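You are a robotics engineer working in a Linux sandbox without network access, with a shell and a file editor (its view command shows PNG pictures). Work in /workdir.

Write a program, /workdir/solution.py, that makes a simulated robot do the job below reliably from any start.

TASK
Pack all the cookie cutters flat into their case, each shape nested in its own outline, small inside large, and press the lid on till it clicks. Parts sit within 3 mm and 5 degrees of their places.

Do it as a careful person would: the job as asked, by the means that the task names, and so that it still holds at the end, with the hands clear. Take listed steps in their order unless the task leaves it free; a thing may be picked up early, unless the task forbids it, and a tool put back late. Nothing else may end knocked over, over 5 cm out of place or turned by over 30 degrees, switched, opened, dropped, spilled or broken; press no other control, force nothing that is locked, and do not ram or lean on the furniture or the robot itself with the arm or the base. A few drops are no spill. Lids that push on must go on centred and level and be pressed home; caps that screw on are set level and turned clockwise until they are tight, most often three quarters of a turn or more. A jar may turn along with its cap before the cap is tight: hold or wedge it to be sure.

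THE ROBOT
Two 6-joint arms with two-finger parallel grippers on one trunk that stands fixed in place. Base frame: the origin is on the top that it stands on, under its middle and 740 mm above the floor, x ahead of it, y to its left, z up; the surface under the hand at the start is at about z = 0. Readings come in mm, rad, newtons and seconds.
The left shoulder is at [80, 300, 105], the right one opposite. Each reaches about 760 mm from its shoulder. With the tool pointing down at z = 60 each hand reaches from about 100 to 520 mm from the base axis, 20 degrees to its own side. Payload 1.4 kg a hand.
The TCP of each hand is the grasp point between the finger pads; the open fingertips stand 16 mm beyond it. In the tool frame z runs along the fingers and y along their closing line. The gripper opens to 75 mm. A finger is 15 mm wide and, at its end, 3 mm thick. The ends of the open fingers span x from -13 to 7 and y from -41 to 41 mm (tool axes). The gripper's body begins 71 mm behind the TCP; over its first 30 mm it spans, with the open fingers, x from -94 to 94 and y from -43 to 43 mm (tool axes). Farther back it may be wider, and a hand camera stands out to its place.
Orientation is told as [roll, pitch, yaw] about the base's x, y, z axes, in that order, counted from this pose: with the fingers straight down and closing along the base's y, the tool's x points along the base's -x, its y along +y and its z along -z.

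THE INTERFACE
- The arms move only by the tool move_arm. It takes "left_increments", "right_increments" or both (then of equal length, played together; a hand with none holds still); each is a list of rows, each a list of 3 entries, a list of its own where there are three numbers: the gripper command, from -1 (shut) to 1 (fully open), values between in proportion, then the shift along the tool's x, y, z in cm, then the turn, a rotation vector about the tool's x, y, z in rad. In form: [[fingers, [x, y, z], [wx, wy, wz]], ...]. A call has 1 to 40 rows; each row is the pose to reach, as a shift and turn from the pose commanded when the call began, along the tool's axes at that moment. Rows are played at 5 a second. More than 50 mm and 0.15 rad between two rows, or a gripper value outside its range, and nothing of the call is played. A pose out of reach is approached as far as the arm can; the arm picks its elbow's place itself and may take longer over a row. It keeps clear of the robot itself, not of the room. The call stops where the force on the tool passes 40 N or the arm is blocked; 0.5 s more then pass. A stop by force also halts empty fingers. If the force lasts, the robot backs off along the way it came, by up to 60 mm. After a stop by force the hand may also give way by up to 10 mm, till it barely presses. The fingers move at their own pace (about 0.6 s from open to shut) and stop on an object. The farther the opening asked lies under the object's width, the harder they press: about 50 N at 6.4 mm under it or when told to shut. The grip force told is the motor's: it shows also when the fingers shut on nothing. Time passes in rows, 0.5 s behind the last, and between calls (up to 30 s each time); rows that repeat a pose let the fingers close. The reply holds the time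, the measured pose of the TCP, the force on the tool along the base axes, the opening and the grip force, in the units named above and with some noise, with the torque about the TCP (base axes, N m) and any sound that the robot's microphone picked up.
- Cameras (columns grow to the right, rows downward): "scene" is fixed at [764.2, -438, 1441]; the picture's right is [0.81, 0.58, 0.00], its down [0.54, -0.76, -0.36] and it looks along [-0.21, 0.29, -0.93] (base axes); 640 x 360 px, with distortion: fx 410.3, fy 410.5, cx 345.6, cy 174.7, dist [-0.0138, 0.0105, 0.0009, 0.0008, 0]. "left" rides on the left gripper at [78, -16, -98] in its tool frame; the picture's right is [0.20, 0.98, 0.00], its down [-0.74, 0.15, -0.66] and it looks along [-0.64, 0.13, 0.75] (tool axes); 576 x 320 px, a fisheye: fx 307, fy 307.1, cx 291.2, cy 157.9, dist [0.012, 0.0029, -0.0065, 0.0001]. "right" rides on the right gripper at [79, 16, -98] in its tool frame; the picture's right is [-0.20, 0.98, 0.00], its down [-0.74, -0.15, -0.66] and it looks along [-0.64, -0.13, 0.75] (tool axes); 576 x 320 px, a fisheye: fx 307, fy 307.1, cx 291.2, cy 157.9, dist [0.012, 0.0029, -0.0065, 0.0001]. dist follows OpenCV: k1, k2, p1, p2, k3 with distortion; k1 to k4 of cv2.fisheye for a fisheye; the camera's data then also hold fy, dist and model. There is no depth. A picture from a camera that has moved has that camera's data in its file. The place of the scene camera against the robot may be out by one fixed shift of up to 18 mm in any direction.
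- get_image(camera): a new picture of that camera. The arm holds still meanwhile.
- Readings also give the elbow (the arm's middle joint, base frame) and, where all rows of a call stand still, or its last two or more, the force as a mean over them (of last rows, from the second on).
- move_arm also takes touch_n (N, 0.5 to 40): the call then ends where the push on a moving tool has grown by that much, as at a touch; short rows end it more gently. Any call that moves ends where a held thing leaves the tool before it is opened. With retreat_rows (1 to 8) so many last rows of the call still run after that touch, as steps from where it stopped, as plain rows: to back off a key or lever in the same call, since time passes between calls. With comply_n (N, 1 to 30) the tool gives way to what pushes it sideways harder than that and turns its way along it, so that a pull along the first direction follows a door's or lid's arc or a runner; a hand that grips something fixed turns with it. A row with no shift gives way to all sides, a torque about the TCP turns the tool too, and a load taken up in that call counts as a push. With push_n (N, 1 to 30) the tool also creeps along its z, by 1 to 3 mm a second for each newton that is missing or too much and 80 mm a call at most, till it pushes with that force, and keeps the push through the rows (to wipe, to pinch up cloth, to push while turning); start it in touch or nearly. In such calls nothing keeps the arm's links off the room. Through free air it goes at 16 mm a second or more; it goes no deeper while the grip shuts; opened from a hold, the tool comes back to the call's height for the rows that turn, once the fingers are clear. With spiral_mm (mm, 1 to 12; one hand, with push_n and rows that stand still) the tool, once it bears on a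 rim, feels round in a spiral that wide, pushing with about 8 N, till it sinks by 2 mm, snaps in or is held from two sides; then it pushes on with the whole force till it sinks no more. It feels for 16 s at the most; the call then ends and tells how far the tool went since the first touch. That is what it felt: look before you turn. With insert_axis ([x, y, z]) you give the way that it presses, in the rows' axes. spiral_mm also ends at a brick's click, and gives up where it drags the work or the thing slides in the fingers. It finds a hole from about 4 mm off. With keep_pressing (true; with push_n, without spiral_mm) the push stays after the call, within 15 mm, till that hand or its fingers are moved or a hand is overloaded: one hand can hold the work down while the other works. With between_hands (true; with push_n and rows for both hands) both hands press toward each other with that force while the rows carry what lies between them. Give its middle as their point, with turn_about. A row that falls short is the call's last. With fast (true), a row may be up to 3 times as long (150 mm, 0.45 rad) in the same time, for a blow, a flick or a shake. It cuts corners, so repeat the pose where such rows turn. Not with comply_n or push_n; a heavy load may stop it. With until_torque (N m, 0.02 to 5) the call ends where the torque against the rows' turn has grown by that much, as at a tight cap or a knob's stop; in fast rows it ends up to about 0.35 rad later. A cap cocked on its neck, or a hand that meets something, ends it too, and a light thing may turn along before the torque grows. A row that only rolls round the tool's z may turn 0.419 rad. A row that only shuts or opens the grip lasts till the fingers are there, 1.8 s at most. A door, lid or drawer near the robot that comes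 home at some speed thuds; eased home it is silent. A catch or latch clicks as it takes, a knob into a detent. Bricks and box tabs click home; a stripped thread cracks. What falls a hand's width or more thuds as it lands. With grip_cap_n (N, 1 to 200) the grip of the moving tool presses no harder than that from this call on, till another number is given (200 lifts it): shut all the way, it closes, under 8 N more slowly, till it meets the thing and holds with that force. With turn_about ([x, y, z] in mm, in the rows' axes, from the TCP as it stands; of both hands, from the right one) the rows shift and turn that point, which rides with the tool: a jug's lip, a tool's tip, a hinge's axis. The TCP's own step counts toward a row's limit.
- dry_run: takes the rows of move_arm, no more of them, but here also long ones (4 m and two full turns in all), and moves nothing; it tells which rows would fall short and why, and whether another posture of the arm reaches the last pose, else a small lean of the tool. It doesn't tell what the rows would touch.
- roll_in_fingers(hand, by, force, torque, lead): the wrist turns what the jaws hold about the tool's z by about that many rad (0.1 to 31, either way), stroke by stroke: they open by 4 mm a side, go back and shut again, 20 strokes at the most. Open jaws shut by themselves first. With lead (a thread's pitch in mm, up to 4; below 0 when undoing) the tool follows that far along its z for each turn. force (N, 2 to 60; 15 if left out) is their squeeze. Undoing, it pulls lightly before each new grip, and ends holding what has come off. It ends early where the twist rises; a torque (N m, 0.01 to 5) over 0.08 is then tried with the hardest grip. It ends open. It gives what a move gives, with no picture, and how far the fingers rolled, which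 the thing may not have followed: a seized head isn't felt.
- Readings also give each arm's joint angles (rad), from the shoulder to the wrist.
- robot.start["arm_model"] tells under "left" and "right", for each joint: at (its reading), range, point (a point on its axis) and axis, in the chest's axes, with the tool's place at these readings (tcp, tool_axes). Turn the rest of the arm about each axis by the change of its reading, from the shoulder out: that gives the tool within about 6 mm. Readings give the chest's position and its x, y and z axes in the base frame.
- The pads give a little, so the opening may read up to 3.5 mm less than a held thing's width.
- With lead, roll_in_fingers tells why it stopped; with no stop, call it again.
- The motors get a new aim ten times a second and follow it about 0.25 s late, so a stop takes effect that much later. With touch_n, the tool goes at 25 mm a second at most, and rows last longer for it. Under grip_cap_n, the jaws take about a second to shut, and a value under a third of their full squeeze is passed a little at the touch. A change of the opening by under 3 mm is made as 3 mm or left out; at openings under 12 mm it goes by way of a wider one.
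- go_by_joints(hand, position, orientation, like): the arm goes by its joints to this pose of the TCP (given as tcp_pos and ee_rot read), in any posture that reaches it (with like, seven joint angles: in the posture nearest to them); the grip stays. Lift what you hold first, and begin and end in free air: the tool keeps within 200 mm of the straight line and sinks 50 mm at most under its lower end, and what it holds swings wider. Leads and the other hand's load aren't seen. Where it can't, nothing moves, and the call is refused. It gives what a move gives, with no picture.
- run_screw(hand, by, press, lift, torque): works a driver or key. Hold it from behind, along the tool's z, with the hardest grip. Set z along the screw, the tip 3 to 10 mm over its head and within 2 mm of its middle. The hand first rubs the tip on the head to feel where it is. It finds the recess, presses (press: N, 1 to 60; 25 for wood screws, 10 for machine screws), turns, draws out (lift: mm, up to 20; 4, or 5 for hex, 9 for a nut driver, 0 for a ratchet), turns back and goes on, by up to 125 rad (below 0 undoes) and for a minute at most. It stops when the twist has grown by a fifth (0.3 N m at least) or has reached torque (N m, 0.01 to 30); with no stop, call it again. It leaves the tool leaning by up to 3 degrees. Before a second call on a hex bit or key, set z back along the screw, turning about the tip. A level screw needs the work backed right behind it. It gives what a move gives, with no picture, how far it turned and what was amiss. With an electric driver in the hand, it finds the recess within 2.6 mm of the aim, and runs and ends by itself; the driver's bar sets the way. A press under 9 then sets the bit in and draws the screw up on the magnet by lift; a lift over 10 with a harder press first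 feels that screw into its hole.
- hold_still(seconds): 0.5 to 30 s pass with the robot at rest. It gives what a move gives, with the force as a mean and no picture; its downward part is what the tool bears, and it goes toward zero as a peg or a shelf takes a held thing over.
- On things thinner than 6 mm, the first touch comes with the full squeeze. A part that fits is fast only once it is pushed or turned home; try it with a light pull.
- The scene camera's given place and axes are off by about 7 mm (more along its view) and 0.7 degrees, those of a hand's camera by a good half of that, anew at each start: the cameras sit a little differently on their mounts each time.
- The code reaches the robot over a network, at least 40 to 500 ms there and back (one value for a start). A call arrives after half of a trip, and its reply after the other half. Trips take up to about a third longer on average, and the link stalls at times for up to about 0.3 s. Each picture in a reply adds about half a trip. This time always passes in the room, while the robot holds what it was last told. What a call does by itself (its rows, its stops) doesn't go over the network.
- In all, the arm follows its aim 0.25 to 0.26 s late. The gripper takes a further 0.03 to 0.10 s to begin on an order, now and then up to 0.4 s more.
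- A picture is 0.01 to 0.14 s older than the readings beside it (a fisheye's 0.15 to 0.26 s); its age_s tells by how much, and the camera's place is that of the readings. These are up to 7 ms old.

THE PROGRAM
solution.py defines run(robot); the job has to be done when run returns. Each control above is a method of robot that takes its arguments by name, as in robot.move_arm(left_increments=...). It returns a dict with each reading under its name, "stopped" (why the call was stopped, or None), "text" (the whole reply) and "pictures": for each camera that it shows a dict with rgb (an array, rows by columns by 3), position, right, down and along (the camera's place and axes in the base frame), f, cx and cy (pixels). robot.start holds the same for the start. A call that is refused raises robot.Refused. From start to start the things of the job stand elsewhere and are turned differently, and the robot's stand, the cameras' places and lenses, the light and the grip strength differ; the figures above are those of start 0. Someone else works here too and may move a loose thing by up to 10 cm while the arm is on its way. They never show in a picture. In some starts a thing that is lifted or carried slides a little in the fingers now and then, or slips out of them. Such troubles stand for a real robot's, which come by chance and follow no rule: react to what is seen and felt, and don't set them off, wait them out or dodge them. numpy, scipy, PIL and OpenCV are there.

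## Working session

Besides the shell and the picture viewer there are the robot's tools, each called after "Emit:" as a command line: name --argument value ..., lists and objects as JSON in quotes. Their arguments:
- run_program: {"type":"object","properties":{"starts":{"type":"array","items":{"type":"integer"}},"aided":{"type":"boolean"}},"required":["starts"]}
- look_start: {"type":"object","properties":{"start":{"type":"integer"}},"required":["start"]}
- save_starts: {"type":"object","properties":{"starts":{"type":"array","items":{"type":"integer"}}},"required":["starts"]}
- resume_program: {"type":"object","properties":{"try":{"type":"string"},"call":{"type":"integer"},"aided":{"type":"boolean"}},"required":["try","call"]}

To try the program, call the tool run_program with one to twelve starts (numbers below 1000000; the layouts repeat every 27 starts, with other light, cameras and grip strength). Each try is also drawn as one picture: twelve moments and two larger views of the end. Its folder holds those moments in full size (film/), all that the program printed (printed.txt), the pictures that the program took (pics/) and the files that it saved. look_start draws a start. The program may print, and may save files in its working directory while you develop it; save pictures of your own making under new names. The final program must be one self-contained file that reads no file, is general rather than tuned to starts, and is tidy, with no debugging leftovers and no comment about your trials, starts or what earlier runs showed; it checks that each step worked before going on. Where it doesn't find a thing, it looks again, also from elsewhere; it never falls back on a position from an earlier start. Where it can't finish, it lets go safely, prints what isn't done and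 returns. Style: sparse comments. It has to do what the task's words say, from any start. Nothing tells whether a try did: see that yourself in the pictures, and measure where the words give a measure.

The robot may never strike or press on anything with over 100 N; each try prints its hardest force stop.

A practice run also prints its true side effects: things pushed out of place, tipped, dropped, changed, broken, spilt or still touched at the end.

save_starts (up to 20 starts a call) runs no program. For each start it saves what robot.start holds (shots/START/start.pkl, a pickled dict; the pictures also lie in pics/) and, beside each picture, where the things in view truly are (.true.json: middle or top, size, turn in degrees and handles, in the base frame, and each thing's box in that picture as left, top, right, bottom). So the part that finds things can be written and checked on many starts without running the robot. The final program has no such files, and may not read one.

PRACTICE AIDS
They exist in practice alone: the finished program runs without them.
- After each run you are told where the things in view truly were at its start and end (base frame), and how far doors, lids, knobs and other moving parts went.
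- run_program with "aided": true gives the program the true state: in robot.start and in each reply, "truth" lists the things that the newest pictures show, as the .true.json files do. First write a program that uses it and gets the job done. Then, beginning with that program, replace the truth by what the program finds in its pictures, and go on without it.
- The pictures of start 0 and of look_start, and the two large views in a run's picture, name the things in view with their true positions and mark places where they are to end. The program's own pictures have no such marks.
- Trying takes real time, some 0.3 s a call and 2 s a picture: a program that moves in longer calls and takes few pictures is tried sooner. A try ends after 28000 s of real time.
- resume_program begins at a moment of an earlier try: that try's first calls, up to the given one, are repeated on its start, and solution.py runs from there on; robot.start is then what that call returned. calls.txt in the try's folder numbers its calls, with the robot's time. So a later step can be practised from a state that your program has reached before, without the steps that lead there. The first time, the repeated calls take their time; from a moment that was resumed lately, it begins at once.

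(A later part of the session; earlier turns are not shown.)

```bash
cd /workdir; cat src/10_head.py src/15_log.py src/20_parts.py src/30_view.py
```

```text
"""Packs nested cookie cutters into their case and presses the lid on.

Lengths are in mm, angles in rad. Poses are 4x4 matrices.
"""
import functools
import itertools

import cv2
import numpy as np
from scipy.spatial.transform import Rotation

PI = np.pi
UP = np.array([0., 0., 1.])


class Trouble(Exception):
    """A step did not work."""


# ---------------------------------------------------------------- geometry

def pose(p=(0, 0, 0), turn=(0, 0, 0)):
    T = np.eye(4)
    T[:3, :3] = cv2.Rodrigues(np.array(turn, float))[0]
    T[:3, 3] = p
    return T


def flat(x, y, yaw=0., z=0.):
    return pose((x, y, z), (0, 0, yaw))


def inv(T):
    out = np.eye(4)
    out[:3, :3] = T[:3, :3].T
    out[:3, 3] = -T[:3, 3] @ T[:3, :3]
    return out


def apply(T, X):
    return np.asarray(X, float) @ T[:3, :3].T + T[:3, 3]


def turn_of(T):
    return Rotation.from_matrix(T[:3, :3]).as_rotvec()


def twist(T):
    return np.r_[T[:3, 3], turn_of(T)]


def yaw_of(T):
    return np.arctan2(T[1, 0] - T[0, 1], T[0, 0] + T[1, 1])


def tilt_of(T):
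    return np.arccos(np.clip(T[2, 2], -1, 1))


def levelled(T, z=0.):
    return flat(T[0, 3], T[1, 3], yaw_of(T), z)


def raised(T, dz):
    return pose((0, 0, dz)) @ T


def gap(A, B):
    """Distance and angle between two poses."""
    d = twist(inv(A) @ B)
    return norm(d[:3]), norm(d[3:])


def blend(A, B, s):
    T = A @ pose(turn=s * turn_of(inv(A) @ B))
    T[:3, 3] = A[:3, 3] + s * (B[:3, 3] - A[:3, 3])
    return T


def wrap(a, period=2 * PI):
    return (a + period / 2) % period - period / 2


def norm(v):
    return np.linalg.norm(v, axis=-1)


def unit(v):
    return v / (norm(v)[..., None] + 1e-12)


def unit_at(angle):
    return np.array([np.cos(angle), np.sin(angle)])


def dot(a, b):
    return (a * b).sum(-1)


def ramp(v, low, high):
    return np.clip((v - low) / (high - low), 0, 1)


def circle(radius, count=24):
    a = np.arange(count) * 2 * PI / count
    return radius * np.c_[np.cos(a), np.sin(a)]


def square(half):
    return half * np.array([[1., 1], [-1, 1], [-1, -1], [1, -1]])


def grown(P, d):
    """A counter-clockwise polygon with its sides moved outward by d."""
    n = unit(np.roll(P, -1, 0) - P)[:, ::-1] * [1, -1]
    m = np.roll(n, 1, 0)
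    return P + d * (n + m) / (1 + dot(n, m))[:, None]


np.set_printoptions(precision=1, suppress=True, linewidth=200)  #D
LINES = []  #D
def log(*a, quiet=False): LINES.append(' '.join(f'{x:.2f}' if isinstance(x, (float, np.floating)) else str(x) for x in a))  #D
# ---------------------------------------------------------------- the parts

WALL, HEIGHT, NEST_STEP = 2., 22., 3.5
CASE_HALF, CASE_FOOT, CASE_FLOOR, CASE_RIDGE, CASE_RIM = 95.8, 3., 8., 13., 34.6
LID_HALF, LID_TOP, KNOB_RADIUS, KNOB_FOOT, KNOB_TOP = 100., 13.5, 16.2, 34., 42.
COLOURS = ('red', 'yellow', 'blue', 'white')
SIZES = ('large', 'medium', 'small', 'tiny')
POCKETS = {'star': (-45., 45.), 'heart': (45., 45.), 'round': (-45., -45.), 'square': (45., -45.)}
SYMMETRY = {'star': 5, 'heart': 1, 'round': 24, 'square': 4}


def large_outline(shape):
    if shape == 'star':
        return circle(32., 10)[:, ::-1] * [-1, 1] * np.tile([1, .6], 5)[:, None]
    if shape == 'heart':
        a = np.linspace(-PI / 4, 3 * PI / 4, 8)
        lobe = 17.4 * np.c_[np.cos(a), np.sin(a)] + [12.3, 9.75]
        return np.vstack([[0, -27.15], lobe, lobe[-2::-1] * [-1, 1]])
    return circle(30.2) if shape == 'round' else square(25.5)


def outline_of(shape, level):
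    return grown(large_outline(shape), -NEST_STEP * level)


def likeness(rgb, colour):
    """How surely pixels are of a colour, from 0 to 1."""
    r, g, b = np.moveaxis(rgb, -1, 0)
    if colour == 'red':
        return ramp((r - g - .7 * np.abs(g - b)) / (r + 15), .2, .36)
    if colour == 'yellow':
        return ramp((np.minimum(g, .95 * r) - b - 2 * np.maximum(g - r, 0)) / (r + 15), .17, .3)
    if colour == 'blue':
        return ramp((b - (r + g) / 2) / (b + 15), .16, .3)
    return ramp((r + b - 1.9 * g) / (g + 15), -.12, 0) * ramp(g, 70, 130)


HUE = {'red': (1, -.6, -.6), 'yellow': (.5, .5, -1.2), 'blue': (-1.2, 0, 1),
       'white': (.5, 0, .5), 'brown': (-.33, -.33, -.33), 'wood': (0, .7, .3)}


class Body:
    """Upright walls, with sample points on the edges that a picture can show.

    A ring is (outline, wall, foot, top, colour, kind). The top of a 'thin'
    ring shows as one bright band; 'ridge' and 'box' rings show as outlines
    against what lies behind them, a box only on its outside.
    """

    def __init__(self, rings, spacing=2.5):
        rows, walls = [], []

        def along(P):
            e = np.roll(P, -1, 0) - P
            length = norm(e)
            count = np.maximum(1, np.round((length - 1.5) / spacing).astype(int))
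            i = np.repeat(np.arange(len(P)), count)
            f = np.concatenate([(np.arange(k) + .5) / k - .5 for k in count])
            t = unit(e)[i]
            p = P[i] + e[i] / 2 + t * (f * np.maximum(length[i] - 1.5, 0))[:, None]
            return p, t, t[:, ::-1] * [1, -1]

        def add(p, z, tangent, face, other, width=0.):
            zero = np.zeros((len(p), 1))
            vectors = [np.c_[v, zero] if v.ndim == 2 else zero + v for v in (tangent, face, other)]
            rows.append(np.c_[p, zero + z, np.hstack(vectors), zero + width, zero + HUE[colour]])

        for outline, wall, foot, top, colour, kind in rings:
            if kind == 'thin':
                p, t, n = along(grown(outline, -wall / 2))
                add(p, top, t, n, UP, wall)
                self.colour = colour
            for P, side in ((outline, 1), (grown(outline, -wall), -1)):
                walls.append(np.c_[P, np.roll(P, -1, 0) - P, np.tile([foot, top], (len(P), 1))])
                if kind == 'box' and side < 0:
                    continue
                p, t, n = along(P)
                add(p, foot, t, side * n, -UP)
                if kind != 'thin':
                    add(p, top, t, side * n, UP)
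                if side > 0:
                    n = unit(np.roll(P, -1, 0) - P)[:, ::-1] * [1, -1]
                    for z in np.arange(foot + 3, top - 3, 3.2):
                        add(P, z, UP, n, np.roll(n, 1, 0))
        rows = np.vstack(rows)
        self.points, self.tangent, self.face, self.other = np.split(rows[:, :12], 4, axis=1)
        self.width, self.hue = rows[:, 12], rows[:, 13:]
        self.start, self.run, self.span = np.split(np.vstack(walls), 3, axis=1)

    def hides(self, eye, X, beyond):
        """Whether a wall cuts the sight lines from eye to X, up to that share of their length."""
        D, w, e = X - eye, self.start - eye[:2], self.run
        det = np.outer(D[:, 0], e[:, 1]) - np.outer(D[:, 1], e[:, 0]) + 1e-9
        t = (w[:, 0] * e[:, 1] - w[:, 1] * e[:, 0]) / det
        u = (np.outer(D[:, 1], w[:, 0]) - np.outer(D[:, 0], w[:, 1])) / det
        z = eye[2] + t * D[:, 2:]
        return ((u >= 0) & (u <= 1) & (t > 0) & (t < beyond)
                & (z > self.span[:, 0]) & (z < self.span[:, 1])).any(1)

    def visible(self, eye):
        """The samples that show from eye, and the way out of the body across each."""
        V = eye - self.points
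        i = np.flatnonzero(((dot(V, self.face) > 0) != (dot(V, self.other) > 0)) | (self.width > 0))
        band, X = self.width[i] > 0, self.points[i]
        out = unit(np.cross(self.tangent[i], V[i]))
        out *= np.sign(dot(out, self.face[i] + self.other[i] * ~band[:, None]))[:, None]
        ok = np.empty(len(i), bool)
        ok[band] = ~self.hides(eye, X[band], .995)
        ok[~band] = ~self.hides(eye, (X + .7 * out)[~band], 2) & ~self.hides(eye, X[~band], .97)
        return i[ok], out[ok]


@functools.lru_cache(None)
def case_body():
    rings = [(grown(large_outline(shape), 5.1) + at, 3.5, CASE_FLOOR, CASE_RIDGE, 'brown', 'ridge')
             for shape, at in POCKETS.items()]
    return Body(rings + [(square(CASE_HALF), 3., CASE_FOOT, CASE_RIM, 'white', 'box')], 3.5)


class LidBody(Body):
    def hides(self, eye, X, beyond):
        t = (LID_TOP - eye[2]) / (X[:, 2] - eye[2])
        hit = eye + t[:, None] * (X - eye)
        return super().hides(eye, X, beyond) | (t > 0) & (t < min(beyond, .99)) & (np.abs(hit[:, :2]).max(1) < LID_HALF)


@functools.lru_cache(None)
def lid_body():
    return LidBody([(square(LID_HALF), LID_HALF - 1, 0., LID_TOP, 'red', 'box'),
                    (circle(KNOB_RADIUS), KNOB_RADIUS - 1, KNOB_FOOT, KNOB_TOP, 'wood', 'box')], 3.5)


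@functools.lru_cache(None)
def cutter_body(shape, level):
    return Body([(outline_of(shape, level), WALL, 0., HEIGHT, COLOURS[level], 'thin')], 2.)


# ---------------------------------------------------------------- pictures

BLUR, PALM_ROW = 1.15, 270


class View:
    """A picture with its camera. Poses of things are told in the camera's frame."""

    def __init__(self, picture):
        self.rgb = np.asarray(picture['rgb'], np.float32)
        self.size = np.array(self.rgb.shape[1::-1])
        self.focal = np.array([picture['f'], picture.get('fy', picture['f'])])
        self.centre = np.array([picture['cx'], picture['cy']])
        self.dist = np.r_[picture.get('dist', []), np.zeros(5)]
        self.fisheye = picture.get('model') == 'fisheye'
        u, _, vt = np.linalg.svd(np.array([picture[k] for k in ('right', 'down', 'along')]).T)
        self.told = pose(picture['position'])
        self.told[:3, :3] = u @ vt
        self.blocked = np.zeros(self.rgb.shape[:2], np.float32)
        self.mount, self.slot = np.eye(4), 0.

    def pixel(self, X):
        k = self.dist
        if self.fisheye:
            r = norm(X[..., :2]) + 1e-9
            a = np.arctan2(r, X[..., 2])
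            s = np.minimum(a * a, 2.)
            a = a * (1 + s * (k[0] + s * (k[1] + s * (k[2] + s * k[3]))))
            return X[..., :2] * (a / r)[..., None] * self.focal + self.centre
        x, y = X[..., 0] / X[..., 2], X[..., 1] / X[..., 2]
        s = x * x + y * y
        g = 1 + s * (k[0] + s * (k[1] + s * k[4]))
        return np.stack([x * g + 2 * k[2] * x * y + k[3] * (s + 2 * x * x),
                         y * g + 2 * k[3] * x * y + k[2] * (s + 2 * y * y)], -1) * self.focal + self.centre

    def ray(self, uv):
        m = (np.asarray(uv, float) - self.centre) / self.focal
        for _ in range(6):
            r = norm(m)[..., None] + 1e-9
            X = np.concatenate([m * np.sin(r) / r, np.cos(r)] if self.fisheye else [m, r * 0 + 1], -1)
            m = m + (uv - self.pixel(X)) / self.focal
        return unit(X)

    def on_plane(self, camera, uv, z):
        d = self.ray(uv) @ camera[:3, :3].T
        return camera[:3, 3] + d * (z - camera[2, 3]) / np.minimum(d[..., 2:], -1e-3)

    def inside(self, uv, margin=0):
        return ((uv > margin) & (uv < self.size - 1 - margin)).all(-1)

    def paint(self, solids, corner=(0, 0), size=None, zoom=1):
        """Mask of convex solids, each given by its corners."""
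        mask = np.zeros(np.array(self.size if size is None else size)[::-1] * zoom, np.uint8)
        for uv in ((self.pixel(np.asarray(solids)) - corner + .5) * zoom - .5) * 16:
            cv2.fillConvexPoly(mask, cv2.convexHull(uv.round().astype(np.int32)), 1, cv2.LINE_8, 4)
        return mask

    def samples(self, body, T, others=()):
        """The body's edge samples in open view: numbers, pixels and outward normals."""
        i, out = body.visible(inv(T)[:3, 3])
        X = apply(T, body.points[i])
        uv = self.pixel(X)
        n = unit(self.pixel(X + .1 * body.tangent[i] @ T[:3, :3].T) - uv)[:, ::-1] * [1, -1]
        out = out @ T[:3, :3].T
        n *= np.sign(dot(self.pixel(X + .1 * out) - uv, n))[:, None]
        ok = self.inside(uv, 4)
        between_fingers = (np.abs(apply(self.mount, X)[:, 1]) < self.slot) & (uv[:, 1] < PALM_ROW)
        ok[ok] = between_fingers[ok] | (self.blocked[tuple(uv[ok, ::-1].round().astype(int).T)] == 0)
        for other, place in others:
            back = inv(place)
            for side in (-1.3, 1.3):
                ok[ok] = ~other.hides(back[:3, 3], apply(back, (X + side * out)[ok]), .99)
        return i[ok], uv[ok], n[ok]

    def edges(self, body, T, reach, others=(), glossy=False):
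        """Seeks each sample's edge along its normal, up to reach pixels away."""
        i, uv, n = self.samples(body, T, others)
        if len(i) < 8:
            return i[:0], uv[:0], n[:0], len(i)
        band = body.width[i] > 0
        side = apply(T, body.points[i] + body.face[i] * body.width[i, None] / 2)
        half = np.where(band, np.maximum(np.abs(dot(self.pixel(side) - uv, n)), .9), 0)
        shifts = np.arange(-reach - .5, reach + .51, .5)
        steps = np.arange(-reach - 7, reach + 7.01, .5)
        line = uv[:, None] + steps[:, None] * n[:, None]
        across = (n[:, ::-1] * [1, -1])[:, None]
        profile = sum(cv2.remap(self.rgb, (line + k * across).astype(np.float32), None, cv2.INTER_CUBIC,
                                borderMode=cv2.BORDER_REPLICATE) for k in (-1, 0, 1)) / 3
        slope = np.gradient(profile, .5, axis=1)
        x = (steps - shifts[:, None]).astype(np.float32)
        outer, inner = (np.exp(-.5 * ((x - h[:, None, None].astype(np.float32)) / BLUR) ** 2) @ slope / 2
                        for h in (half, -half))
        overlap = np.exp(-(np.maximum(half, .9) / BLUR) ** 2)[:, None]
        power = dot(outer, outer)
        both = (power + dot(inner, inner) - 2 * overlap * dot(outer, inner)) / (1 - overlap ** 2)
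        power = np.where(band[:, None], both, power)
        gate = ramp(-dot(outer, body.hue[i][:, None]) / np.sqrt(power + 1), 0, .33)
        if band.any():
            middle = profile[band, 13:-13]
            bright = likeness(middle, body.colour) * middle.max(-1)
            gate[band] = (bright / np.maximum(bright.max(1, keepdims=True), 50)) ** 3
            if glossy:
                pale, k = profile[band].min(-1), np.arange(13, len(steps) - 13)
                aside = np.minimum(2 * half[band] + 4, 13).astype(int)[:, None]
                glare = pale[:, k] - np.maximum(*(np.take_along_axis(pale, k + way * aside, 1) for way in (-1, 1)))
                gate[band] = np.maximum(gate[band], .8 * ramp(glare, 15, 45) * ramp(pale[:, k], 90, 140))
        peak = (power[:, 1:-1] >= power[:, :-2]) & (power[:, 1:-1] > power[:, 2:])
        score = peak * (np.sqrt(power) * gate * np.exp(-.5 * (shifts / reach) ** 2))[:, 1:-1]
        j, k = score.argmax(1) + 1, np.arange(len(i))
        a, b, c = power[k, j - 1], power[k, j], power[k, j + 1]
        shift = shifts[j] + np.clip(.25 * (a - c) / (a - 2 * b + c - 1e-6), -.5, .5)
        ok = score.max(1) > 6
        return i[ok], (uv + shift[:, None] * n)[ok], n[ok], len(i)

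    def fit(self, body, T, spread, reaches=(6, 4, 3, 2, 2), others=()):
        """Fits the body's pose to its edges, starting from T, which is good to spread in its own axes."""
        fit = self.fit_edges(body, T, spread, reaches, others, False)
        if fit.share < .85 and body.width.any():
            glossy = self.fit_edges(body, T, spread, reaches, others, True)
            return glossy if glossy.share > fit.share + .04 else fit
        return fit

    def fit_edges(self, body, T, spread, reaches, others, glossy):
        start, prior = T, np.diag(1 / np.array(spread, float) ** 2)
        for reach in reaches:
            i, uv, n, count = self.edges(body, T, reach, others, glossy)
            if len(i) < 8:
                return Fit(start, 0., 0, prior)
            P = body.points[i]
            for _ in range(3):
                miss = dot(self.pixel(apply(T, P)) - uv, n)
                G = (dot(self.pixel(apply(T, P + .01 * np.eye(3)[:, None])) - uv, n) - miss).T / .01
                J = np.c_[G, np.cross(P, G)]
                weight = 1 / ((reach / 5) ** 2 + miss ** 2) / 2
                H = (J.T * weight) @ J + prior
                d = -np.linalg.solve(H, J.T @ (weight * miss) + prior @ twist(inv(start) @ T))
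                T = T @ pose(d[:3], d[3:])
        good = int((np.abs(miss) < .7).sum())
        return Fit(T, good / count, good, H)

    def slide(self, body, T, reach, others=()):
        """T swung about the camera to where the body's outline meets most edges."""
        i, uv, n = self.samples(body, T, others)
        keep = (body.width[i] == 0) | (dot(inv(T)[:3, 3] - body.points[i], body.face[i]) < 0)
        i, uv, n = i[keep], uv[keep], n[keep]
        span = np.arange(-reach, reach + 1, 2.)
        grid = np.stack(np.meshgrid(span, span), -1).reshape(-1, 2)
        score = np.zeros(len(grid))
        for hue in np.unique(body.hue[i], axis=0):
            k = (body.hue[i] == hue).all(1)
            plane = cv2.GaussianBlur(self.rgb @ -hue.astype(np.float32), (0, 0), 2)
            slope = np.dstack(np.gradient(plane)[::-1]) * (1 - self.blocked[..., None])
            seen = cv2.remap(slope, (uv[k][:, None] + grid).astype(np.float32), None, cv2.INTER_LINEAR)
            score += np.clip(dot(seen, n[k][:, None]), -8, 8).sum(0)
        middle = uv.mean(0) if len(uv) else self.centre
        return pose(turn=np.cross(self.ray(middle), self.ray(middle + grid[score.argmax()]))) @ T

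    def guess_cutters(self, camera, level, shapes, near, radius, foot, covers):
        """Shapes and poses whose silhouettes match the level's colour around a point, the best first."""
        scale, half = 1.5, 48
        span = np.arange(-radius // scale - half, radius // scale + half + 1) * scale
        grid = near + np.stack(np.meshgrid(span, span), -1)
        X = apply(inv(camera), np.dstack([grid, grid[..., 0] * 0 + foot + HEIGHT]))
        uv = self.pixel(X).astype(np.float32)
        shown = self.inside(uv) & (cv2.remap(self.blocked, uv, None, cv2.INTER_NEAREST) == 0) & ~covers(grid)
        ink = (likeness(cv2.remap(self.rgb, uv, None, cv2.INTER_LINEAR), COLOURS[level]) * shown).astype(np.float32)
        balance = np.float32(1.5 * ink - .5 * shown)
        aside = norm(grid - near)[half:-half, half:-half] / radius
        shrink, middle = HEIGHT / (camera[2, 3] - foot), near
        for _ in range(2):
            guesses = []
            for shape in shapes:
                for yaw in np.arange(0, 2 * PI / SYMMETRY[shape] - .01, PI / 12):
                    top = grown(outline_of(shape, level), -1) @ flat(0, 0, yaw)[:2, :2].T
                    rings = [top + s * shrink * (camera[:2, 3] - middle - top) for s in np.linspace(0, 1, 14)]
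                    rings = [np.int32((ring / scale + half) * 16) for ring in rings]
                    mask = cv2.polylines(np.zeros((2 * half + 1,) * 2, np.uint8), rings, True, 1, 2, shift=4)
                    halo = np.float32(cv2.dilate(mask, np.ones((11, 11), np.uint8)) - mask)
                    score = (cv2.matchTemplate(balance, np.float32(mask), cv2.TM_CCORR)
                             - cv2.matchTemplate(ink, halo, cv2.TM_CCORR)) / mask.sum() - .15 * aside
                    at = grid[half:-half, half:-half].reshape(-1, 2)[score.argmax()]
                    guesses.append((score.max(), shape, flat(*at, yaw, foot)))
            guesses.sort(key=lambda guess: -guess[0])
            middle = guesses[0][2][:2, 3]
        return [guess[1:] for guess in guesses if guess[0] > max(.1, guesses[0][0] - .25)]


class Fit:
    def __init__(self, place, share, count, information):
        self.place, self.share, self.count, self.information = place, share, count, information

    def good(self, share=.55, count=30):
        return self.share >= share and self.count >= count
```

```bash
cd /workdir; cat src/40_kin.py src/50_arm.py src/60_table.py
```

```text
# ---------------------------------------------------------------- the arms

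SHOULDER, UPPER_ARM, FOREARM, FOREARM_BEND, WRIST = 20., 264., 252.2, .2402, 73.9
TCP = np.array([44.1, 0., 166.3])
DOWN = pose(turn=(0, PI, 0))


class Chain:
    """Kinematics of an arm, with the joints of both arms counted like those of the right one."""

    def __init__(self, start, side):
        model = start['arm_model'][side]
        self.base = np.array(start['chest position']) + np.r_[model['point'][0][:2], model['point'][1][2]]
        limits = np.array(model['range'])[[0, 1, 3, 4, 5, 6]] - np.array([0, 0, 0, 0, PI / 2, 0])[:, None]
        if side == 'left':
            limits[0] = -limits[0, ::-1]
        self.low, self.high = limits.T
        self.low[2] = FOREARM_BEND + .1

    def joints(self, q):
        """Places of the elbow, the wrist's first joint and its middle."""
        a = np.array([q[1], q[1] + q[2] - FOREARM_BEND, q[1] + q[2] + q[3]])
        links = np.array([UPPER_ARM, FOREARM, WRIST])
        r = SHOULDER + np.cumsum(links * np.sin(a))
        return self.base + np.c_[r * np.cos(q[0]), r * np.sin(q[0]), np.cumsum(links * np.cos(a))]

    def forward(self, q):
        T = (pose(self.joints(q)[2], (0, 0, q[0])) @ pose(turn=(0, q[1] + q[2] + q[3], 0))
             @ pose(turn=(q[4], 0, 0)) @ pose(turn=(0, 0, q[5])))
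        T[:3, 3] += T[:3, :3] @ TCP
        return T

    def inverse(self, T):
        """Joint angles for a pose; the elbow stays just short of straight where it is too far."""
        w = apply(T, -TCP) - self.base
        swing = np.arctan2(w[1], w[0])
        M = flat(0, 0, -swing)[:3, :3] @ T[:3, :3]
        pitch = np.arctan2(M[0, 2], M[2, 2]) % (2 * PI)
        r, z = np.hypot(*w[:2]) - SHOULDER - WRIST * np.sin(pitch), w[2] - WRIST * np.cos(pitch)
        bend = np.arccos(np.clip((r * r + z * z - UPPER_ARM ** 2 - FOREARM ** 2) / (2 * UPPER_ARM * FOREARM), -1, .989))
        lift = np.arctan2(r, z) - np.arctan2(FOREARM * np.sin(bend), UPPER_ARM + FOREARM * np.cos(bend))
        return np.array([swing, lift, bend + FOREARM_BEND, pitch - lift - bend - FOREARM_BEND,
                         -np.arcsin(np.clip(M[1, 2], -1, 1)), np.arctan2(M[1, 0], M[1, 1])])

    def jacobian(self, q):
        """Shift and turn of the tool, in its own axes, for each joint."""
        back = inv(self.forward(q))
        return np.array([twist(back @ self.forward(q + 1e-5 * e)) for e in np.eye(6)]).T / 1e-5

    def margin(self, q):
        """How far the joints stay from their ends and the elbow from straight."""
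        return min((q - self.low).min(), (self.high - q).min(), (q[2] - FOREARM_BEND - .12) / 2)


def read_pose(reply, side):
    T = pose(reply[side + '_tcp_pos'])
    T[:3, :3] = Rotation.from_euler('xyz', reply[side + '_ee_rot']).as_matrix() @ DOWN[:3, :3]
    return T


class Joints:
    """Drives an arm by its joint angles, allowing for the friction and the play of its gears."""

    PLAY = np.array([2.6, 0, 0, 0, 0, 0]) / 1000
    GAIN = np.array([.6, .8, 1.1, .45, .4, .6])
    SCATTER = np.array([2.5, 3., 2.8, 1.2, 1.5, 2.5]) / 1000
    STIFFNESS = np.array([80, 80, 80, 12, 10, 10]) * 1000

    def __init__(self, robot, side):
        self.robot, self.side, self.chain = robot, side, Chain(robot.start, side)
        self.drag = np.array([[4, 14, 9, 9, 8, 8], [4, 19, 19, 9, 8, 8]]) / 1000
        self.stick = np.array([[5, 25, 12, 10, 13, 15], [5, 31, 22, 11, 13, 15]]) / 1000
        self.opening, self.q, self.heard = 75., np.zeros(6), ''
        self.read(robot.start)
        self.aim, self.sure = self.motor, False

    def read(self, reply):
        q = np.array(reply[self.side + '_joint angles'])[[0, 1, 3, 4, 5, 6]] - [0, 0, 0, 0, PI / 2, 0]
        if self.side == 'left':
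            q *= [-1, 1, 1, 1, -1, -1]
        weight = np.array([10, 10, 10, 1500, 1500, 1500])
        J = self.chain.jacobian(q) * weight[:, None]
        miss = twist(inv(self.chain.forward(q)) @ read_pose(reply, self.side)) * weight
        self.motor = q + np.linalg.solve(J.T @ J + 2000 ** 2 * np.eye(6), J.T @ miss)
        self.q = np.clip(self.q, self.motor - self.PLAY, self.motor + self.PLAY)
        self.width = reply[self.side + '_finger_gap']
        self.heard += ' '.join(line for line in reply.get('text', '').splitlines() if 'heard' in line)
        self.reply = reply

    def balls(self, q):
        """Centres and radii of balls that enclose the arm."""
        hand = apply(self.chain.forward(q), [[-35, 0, -95], [0, 0, 0], [80, 0, -105]])
        line = np.vstack([self.chain.base * [1, 1, 0], self.chain.base, self.chain.joints(q), hand])
        line = np.c_[line, (35, 40, 42, 40, 45, 60, 40, 30)]
        return (line[:-1] + np.linspace(0, 1, 7)[:, None, None] * np.diff(line, axis=0)).reshape(-1, 4)

    def anchor(self):
        """Makes the commanded pose known again, by an absolute order to stay in place."""
        q = np.clip(self.motor, self.chain.low + [.03, .03, .05, .03, .03, .03], self.chain.high - .03)
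        T = self.chain.forward(q)
        angles = Rotation.from_matrix((T @ DOWN)[:3, :3]).as_euler('xyz')
        try:
            self.read(self.robot.go_by_joints(hand=self.side, position=T[:3, 3].tolist(), orientation=angles.tolist()))
            self.aim, self.sure = q, True
        except self.robot.Refused as e:
            log('anchor refused', e)  #D
            pass

    def rows(self, path):
        back, rows, turn = inv(self.chain.forward(self.aim)), [], np.zeros(3)
        for q in path:
            d = twist(back @ self.chain.forward(q))
            turn = min(d[3:], d[3:] - 2 * PI * unit(d[3:]), key=lambda w: norm(w - turn))
            rows.append([self.opening / 37.5 - 1, (d[:3] / 10).tolist(), turn.tolist()])
        return {self.side + '_increments': rows}

    def objection(self, path):
        """What the robot has against a path: None, or 'way', or 'end' if its last pose is at fault."""
        text = self.robot.dry_run(**self.rows(path[::-(len(path) // 38 + 1)][::-1]))['text']
        log('dry', text[:200], quiet=True) if 'short' in text else 0  #D
        return None if 'short' not in text else 'end' if 'no clear posture' in text else 'way'

    def play(self, path, **options):
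        """Plays joint angles as rows and tells whether they ran to their end."""
        for k in range(0, len(path), 24):
            part = np.clip(path[k:k + 24], self.chain.low + .002, self.chain.high - .002)
            self.read(self.robot.move_arm(**self.rows(part), **options))
            self.aim = part[-1]
            if self.reply['stopped'] or 'out of reach' in self.reply['text'] or 'short' in self.reply['text']:
                log('STOP', self.reply['text'].split('_elbow')[-1].replace('\n', ' ')[:400])  #D
                self.aim, self.sure = self.motor, False
                return False
        return True

    def grip(self, opening, **options):
        self.opening = min(opening, 75.)
        self.play([self.aim], **options)

    def spaced(self, path, step, careful=True):
        """The path after its first point, cut into rows of at most step mm."""
        fine = [a + (b - a) * k / 4 for a, b in zip(path, path[1:]) for k in range(4)] + path[-1:]
        poses = [self.chain.forward(q) for q in fine]
        sizes = [max(np.multiply(gap(A, B), (1, 330))) for A, B in zip(poses, poses[1:])]
        # Quick moves of a stretched arm read as a large force.
        sizes = np.maximum(sizes, [np.abs(b - a)[1:3].max() * 300 / max(a[2] - FOREARM_BEND, .15) * careful
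                                   for a, b in zip(fine, fine[1:])])
        length = np.r_[0, np.cumsum(sizes) + 1e-6 * np.arange(1, len(fine))]
        marks = np.linspace(0, length[-1], int(length[-1] / step) + 2)[1:]
        return list(np.array([np.interp(marks, length, column) for column in np.array(fine).T]).T)

    def follow(self, path, step=38., free=True, **options):
        """Runs through joint angles, leading each joint by its friction, which it learns in free air."""
        link, way, legs, joint = self.q, np.zeros(6), [[self.aim]], np.arange(6)
        for q in path:
            change = q - link
            if (change * way < -.002)[1:3].any():  # a heavy joint has to arrive before it turns back
                legs.append(legs[-1][-1:])
            way = np.where(np.abs(change) > .002, np.sign(change), way)
            link = np.where(np.abs(change) > .002, q, link)
            legs[-1].append(q + way * (self.drag[(way < 0).astype(int), joint] + self.PLAY))
        self.q = self.q - 10 * way
        done = self.play([q for leg in legs for q in self.spaced(leg, step) + leg[-1:] * 2], **options)
        log('follow', (self.q - path[-1]) * 1000, way.astype(int), quiet=True)  #D
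        if done and free:
            short = (path[-1] - self.q) * way * (np.abs(change) > .008)
            self.drag[(way < 0).astype(int), joint] += np.clip(.3 * short, -.003, .003)
        return done

    def pressed(self, q, force):
        """The order that makes the tool bear down with that force where it rests at q."""
        return q - force * self.chain.jacobian(q)[:3].T @ self.chain.forward(q)[2, :3] / self.STIFFNESS

    def nudge(self, change):
        """Shifts joints by small angles with one pulse just past their static friction."""
        before, sign, way, joint = self.motor, np.sign(change), (change < 0).astype(int), np.arange(6)
        turn = np.where(change != 0, self.q + change + sign * self.PLAY - before, 0)
        push = sign * self.stick[way, joint] + turn / self.GAIN
        done = self.play(self.spaced([self.aim, before + push], 46., False) + [before + turn] * 2)
        short = (before + turn - self.motor) * sign
        log('nudge', turn * 1000, (self.motor - before) * 1000, self.stick[way, joint] * abs(sign) * 1000, quiet=True)  #D
        self.stick[way, joint] = np.clip(self.stick[way, joint] + np.clip(.6 * short / self.GAIN, -.006, .005), 0, .06)
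        return done

    def best_nudge(self, J, miss):
        """The joint shifts that best undo a weighted miss, given that each shift scatters."""
        best, least, size = np.zeros(6), dot(miss, miss), dot(J.T, J.T)
        for used in itertools.product((False, True), repeat=6):
            used = np.array(used)
            if used.any():
                A, change = J[:, used], np.zeros(6)
                change[used] = np.linalg.solve(A.T @ A + np.diag(.012 * size[used] + 1), A.T @ miss)
                cost = norm(J @ change - miss) ** 2 + dot(size, used * self.SCATTER ** 2 + .012 * change ** 2)
                if cost < least:
                    best, least = change, cost
        return best


FINGER = np.array([[16, -7.1, 5.5, 2.1], [-15.2, -30, 8, 6.2], [-49.8, -47, 8.3, 20.5], [-63.7, -64, 9.7, 24]])


def finger_solids(side, width):
    """A finger as three wedges, in the tool's frame."""
    cuts = np.array([[[x, side * (width / 2 + .8 + y), z] for x in (back, front) for y in (0, thick)]
                     for z, back, front, thick in FINGER])
    return np.concatenate([cuts[:-1], cuts[1:]], axis=1)


class Arm(Joints):
    """An arm that learns from its camera how its true pose differs from the readings.

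    The state of the Kalman filter: joint offsets (6), sag under load (3), the
    camera's seat (6), and x, y, yaw of the case (3) and of one other thing (3).
    """

    SLOT = {'case': slice(15, 18), 'thing': slice(18, 21)}

    def __init__(self, robot, side):
        super().__init__(robot, side)
        self.state = np.r_[np.zeros(6), .018, -.03, .03, np.zeros(12)]
        self.cover = np.diag(np.r_[.02, [.04] * 5, .012, .025, .03, [4.] * 3, [.007] * 3, [1e3] * 6] ** 2)
        self.seat, self.seated = pose((79, 16 if side == 'right' else -16, -98)), False
        self.last_look, self.tips_seen = self.q, False

    def offsets(self, q, state):
        elbow, wrist, hand = norm((self.chain.joints(q) - self.chain.base)[:, :2]) * np.r_[np.sign(q[1] + .08), 1, 1]
        hand += 55 * np.sin(q[1] + q[2] + q[3])
        load = [(hand + .8 * wrist + 1.2 * elbow) / 1000 - .6, (hand + .8 * wrist - 1.8 * elbow) / 1000 - .35,
                (hand - wrist) / 1000]
        return state[:6] + np.r_[0, state[6:9] * load, 0, 0]

    def tool(self, q=None, state=None):
        q, state = self.q if q is None else q, self.state if state is None else state
        return self.chain.forward(q + self.offsets(q, state))

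    def mount(self, state=None):
        state = self.state if state is None else state
        return pose(state[9:12], state[12:15]) @ self.seat

    def camera(self):
        return self.tool() @ self.mount()

    def angles(self, T):
        """The readings at which the tool truly has pose T."""
        q = self.chain.inverse(T)
        return q - self.offsets(q - self.state[:6], self.state)

    def margin(self, T):
        """How far the joints stay from their ends at pose T, both truly and as they read."""
        return min(self.chain.margin(self.angles(T)), (self.chain.inverse(T)[2] - FOREARM_BEND - .1) / 2)

    def loosen(self):
        """Allows for a change of the joints' offsets, as under a new load."""
        self.cover[:6, :6] += np.diag([.002, .008, .008, .012, .008, .008]) ** 2

    def look(self):
        """A picture of the hand's camera, with the gripper marked as blocking it."""
        view = View(self.robot.get_image(camera=self.side)['pictures'][self.side])
        if not self.seated:
            self.seat, self.seated = inv(read_pose(self.reply, self.side)) @ view.told, True
        solids = np.vstack([finger_solids(side, self.width) for side in (-1, 1)])
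        mask = view.paint(apply(inv(self.mount()), solids))
        mask[PALM_ROW + 3:, 100:480] = 1
        view.blocked = cv2.dilate(mask, np.ones((7, 7), np.uint8)).astype(np.float32)
        view.mount, view.slot = self.mount(), (self.width / 2 + 2) * (self.width > 28)
        moved = np.abs(self.q - self.last_look).sum()
        self.cover[:6, :6] += np.eye(6) * .002 ** 2 * moved
        self.last_look = self.q
        return view

    def correct(self, predict, noise, gate):
        """One iterated Kalman step; predict gives the miss for a state."""
        state = self.state
        for _ in range(3):
            miss = predict(state)
            J = np.array([predict(state + 1e-5 * e) - miss for e in np.eye(len(state))]).T / 1e-5
            S = J @ self.cover @ J.T + noise(J)
            miss = miss + J @ (self.state - state)
            K = np.linalg.solve(S, J @ self.cover).T
            state = self.state - K @ miss
        if miss @ np.linalg.solve(S, miss) > gate ** 2:
            return False
        self.state, self.cover = state, self.cover - K @ S @ K.T
        return True

    def find_fingertips(self, view):
        """Learns the camera's seat from where the fingertips show."""
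        tips, seen = [], []
        for side in (-1, 1):
            solids = finger_solids(side, self.width)
            tips.append(solids[0, :4].mean(0))
            tip = view.pixel(apply(inv(self.mount()), tips[-1]))
            u, v = (tip - [20, 16]).astype(int)
            shape = view.paint(apply(inv(self.mount()), solids), (u, v), (40, 44), 8).astype(np.float32)
            shape = cv2.GaussianBlur(cv2.resize(shape, (40, 44), interpolation=cv2.INTER_AREA), (0, 0), .8)
            window = view.rgb[v - 22:v + 66, u - 22:u + 62].max(2)
            score = cv2.matchTemplate(-np.minimum(window, np.percentile(window, 45)), shape, cv2.TM_CCOEFF_NORMED)
            _, best, _, at = cv2.minMaxLoc(cv2.resize(score, None, fx=10, fy=10, interpolation=cv2.INTER_CUBIC))
            if best < .95:
                return False
            seen.append(tip + (np.array(at) + .5) / 10 - 22.5)
        return self.correct(lambda state: (view.pixel(apply(inv(self.mount(state)), tips)) - seen).ravel(),
                            lambda J: np.eye(4) * .6 ** 2, 5)

    def place_of(self, slot, state=None):
        return flat(*(self.state if state is None else state)[self.SLOT[slot]])

    def learn(self, slot, fit, fresh=False):
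        """Takes in the sight of a thing that stands flat on the table, and tells where it is."""
        def miss(state):
            return twist(inv(fit.place) @ inv(self.tool(self.q, state) @ self.mount(state)) @ self.place_of(slot, state))

        def noise(J):
            play = J[:, :6] * np.array([3, 1, 1, 1.5, 2, 2]) / 1000
            floor = np.array([.3, .3, .6, .006, .006, .004]) ** 2
            return 3 * np.linalg.inv(fit.information) + np.diag(floor) + play @ play.T

        if fresh or not self.correct(miss, noise, 6):
            T, part = self.camera() @ fit.place, self.SLOT[slot]
            self.state[part] = T[0, 3], T[1, 3], yaw_of(T)
            self.cover[part] = self.cover[:, part] = 0
            self.cover[part, part] = np.diag([100., 100., .3]) ** 2
            self.correct(miss, noise, 6)
        return self.place_of(slot)

    def miss(self, point, goal, q=None):
        """How a frame that rides on the tool lies off a goal, along and about the goal's axes."""
        return twist(inv(goal) @ self.tool(q) @ point)

    def edge_toward(self, point, goal, tolerance, stride=7.):
        """One nudge toward the goal, by at most stride along its z. False if there is nothing to gain."""
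        now = self.miss(point, goal)
        J = np.array([self.miss(point, goal, self.q + 1e-5 * e) - now for e in np.eye(6)]).T / 1e-5
        now[2] = np.clip(now[2], -stride, stride)
        change = self.best_nudge(J / np.c_[tolerance], -now / tolerance)
        if change.any() and not self.nudge(change * min(1, .04 / np.abs(change).max())):
            raise Trouble('the arm was stopped')
        return change.any()

    def trim(self, point, goal, tolerance, tries=4):
        """Nudges on till the readings have the frame within the tolerance of the goal."""
        for _ in range(tries):
            if norm(self.miss(point, goal) / tolerance) < 1 or not self.edge_toward(point, goal, tolerance):
                break


# ---------------------------------------------------------------- the scene picture

CELL = 3.
GRID = np.stack(np.meshgrid(np.arange(-420, 1020, CELL), np.arange(-900, 900, CELL), indexing='ij'), -1)


def disc(size):
    return cv2.getStructuringElement(cv2.MORPH_ELLIPSE, (int(size / CELL) | 1,) * 2)


def morph(mask, operation, size):
    return cv2.morphologyEx(mask.astype(np.uint8), operation, disc(size)) > 0


def ring_mean(image, inner, outer):
    span = np.arange(-(outer // CELL), outer // CELL + 1) * CELL
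    radius = np.hypot(span, span[:, None])
    kernel = ((radius >= inner) & (radius <= outer)).astype(np.float32)
    return cv2.filter2D(image.astype(np.float32), -1, kernel / kernel.sum())


def blobs(mask):
    count, labels = cv2.connectedComponents(mask.astype(np.uint8))
    return [labels == k for k in range(1, count)]


def cell(xy):
    return tuple(np.moveaxis(np.clip((xy - GRID[0, 0]) / CELL + .5, 0, np.array(GRID.shape[:2]) - 1).astype(int), -1, 0))


class TopView:
    """The scene picture seen from straight above, sorted by colour against the table's own."""

    def __init__(self, view, balls):
        X = apply(inv(view.told), np.dstack([GRID, GRID[..., 0] * 0 + HEIGHT / 2]))
        uv = view.pixel(X)
        shown = view.inside(uv) & (X[..., 2] > 0)
        logs = np.log(cv2.remap(view.rgb, uv.astype(np.float32), None, cv2.INTER_LINEAR) + 10)
        tones = np.dstack([logs[..., 0] - logs[..., 1], logs[..., 1], logs[..., 2] - logs[..., 1]])
        front = shown & (np.abs(GRID - [330, 0]) < [270, 420]).all(-1)
        front &= tones @ [2, 0, 1] < np.percentile(tones[front] @ [2, 0, 1], 55)
        tones -= np.median(tones[front], axis=0)
        plain = shown & (np.abs(tones[..., 0]) < .11) & (np.abs(tones[..., 2]) < .15)
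        main = morph(morph(plain & (tones[..., 0] < .085), cv2.MORPH_OPEN, 30), cv2.MORPH_CLOSE, 110)
        hull = cv2.convexHull(cv2.findNonZero(np.uint8(max(blobs(main), key=np.sum))))
        self.top = cv2.fillConvexPoly(np.zeros(main.shape, np.uint8), hull, 1) > 0
        weight = (plain & self.top).astype(np.float32)[..., None] + 1e-4
        tones -= cv2.blur(tones * weight, (51, 51)) / cv2.blur(weight, (51, 51))[..., None]
        red, light, blue = np.moveaxis(tones * shown[..., None], -1, 0)
        self.bare = shown & self.top & (np.abs(red) < .08) & (np.abs(blue) < .1) & (np.abs(light + .1) < .3)
        self.light = light
        outside = cv2.distanceTransform(np.uint8(~self.top), cv2.DIST_L2, 3) * CELL
        self.overhang = outside * np.where(shown, 1, .3)
        self.inks = {'red': ramp(red, .15, .35) * ramp(blue, -.12, 0) * ramp(red - blue, .05, .15),
                     'yellow': ramp(-blue, .08, .25) * ramp(red, .03, .12),
                     'blue': ramp(blue, .12, .3) * ramp(-red, -.15, -.05),
                     'white': ramp(light + red, .08, .25) * ramp(red, .02, .07) * ramp(blue, -.1, -.02)}
        self.hidden = np.zeros(main.shape, np.uint8)
        eye = view.told[:3, 3]
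        for x, y, z, radius in balls:
            scale = eye[2] / (eye[2] - z)
            at = (eye[:2] + ([x, y] - eye[:2]) * scale - GRID[0, 0]) / CELL
            cv2.circle(self.hidden, (int(at[1]), int(at[0])), int((radius * scale + 10) / CELL), 1, -1)
        self.hidden = (self.hidden > 0) | ~shown
        self.lid = self.find_square(ramp(red, .3, .5), LID_HALF)
        self.case = self.find_square(ramp(light + 2 * red, .12, .3) * ramp(-red, -.55, -.4), CASE_HALF)

    def find_square(self, ink, half):
        """The pose of the square of that size that the ink fills best, and how well it does."""
        ink = np.where(self.hidden, .3, ink * self.top).astype(np.float32)
        span = np.arange(-54, 55) * CELL
        local, best = np.stack(np.meshgrid(span, span, indexing='ij'), -1), (None, 0.)
        for yaw in np.arange(0, PI / 2, PI / 48):
            size = np.abs(local @ flat(0, 0, yaw)[:2, :2]).max(-1) - half
            inside, outside = size < 0, (size >= 0) & (size < 18)
            score = cv2.filter2D(ink, -1, np.float32(inside / inside.sum() - .6 * outside / outside.sum()))
            if score.max() > best[1]:
                best = flat(*GRID.reshape(-1, 2)[score.argmax()], yaw), score.max()
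        return best

    def cutters(self, covered):
        """Level and place of each coloured ring outside the covered area."""
        free = morph(self.top, cv2.MORPH_ERODE, 50) & ~covered & ~self.hidden
        around, found = ring_mean(self.bare, 40, 52), []
        for level, colour in enumerate(COLOURS):
            ink = self.inks[colour] * ~covered
            score = ring_mean(ink, 0, 36 - 4 * level) - ring_mean(ink, 42 - 4 * level, 54 - 4 * level)
            score = cv2.GaussianBlur(score, (0, 0), 2)
            ok = free & (score > .13) & (score == cv2.dilate(score, disc(80))) & (around > .3)
            if colour == 'white':
                ok &= (around > .6) & (ring_mean(self.light, 14, 21) > ring_mean(self.light, 0, 8) + .1)
            found += [(level, xy) for xy in GRID[ok] if all(norm(xy - other) > 40 for _, other in found)]
        return found


def footprint(place, half):
    return np.abs((GRID - place[:2, 3]) @ place[:2, :2]).max(-1) < half
```

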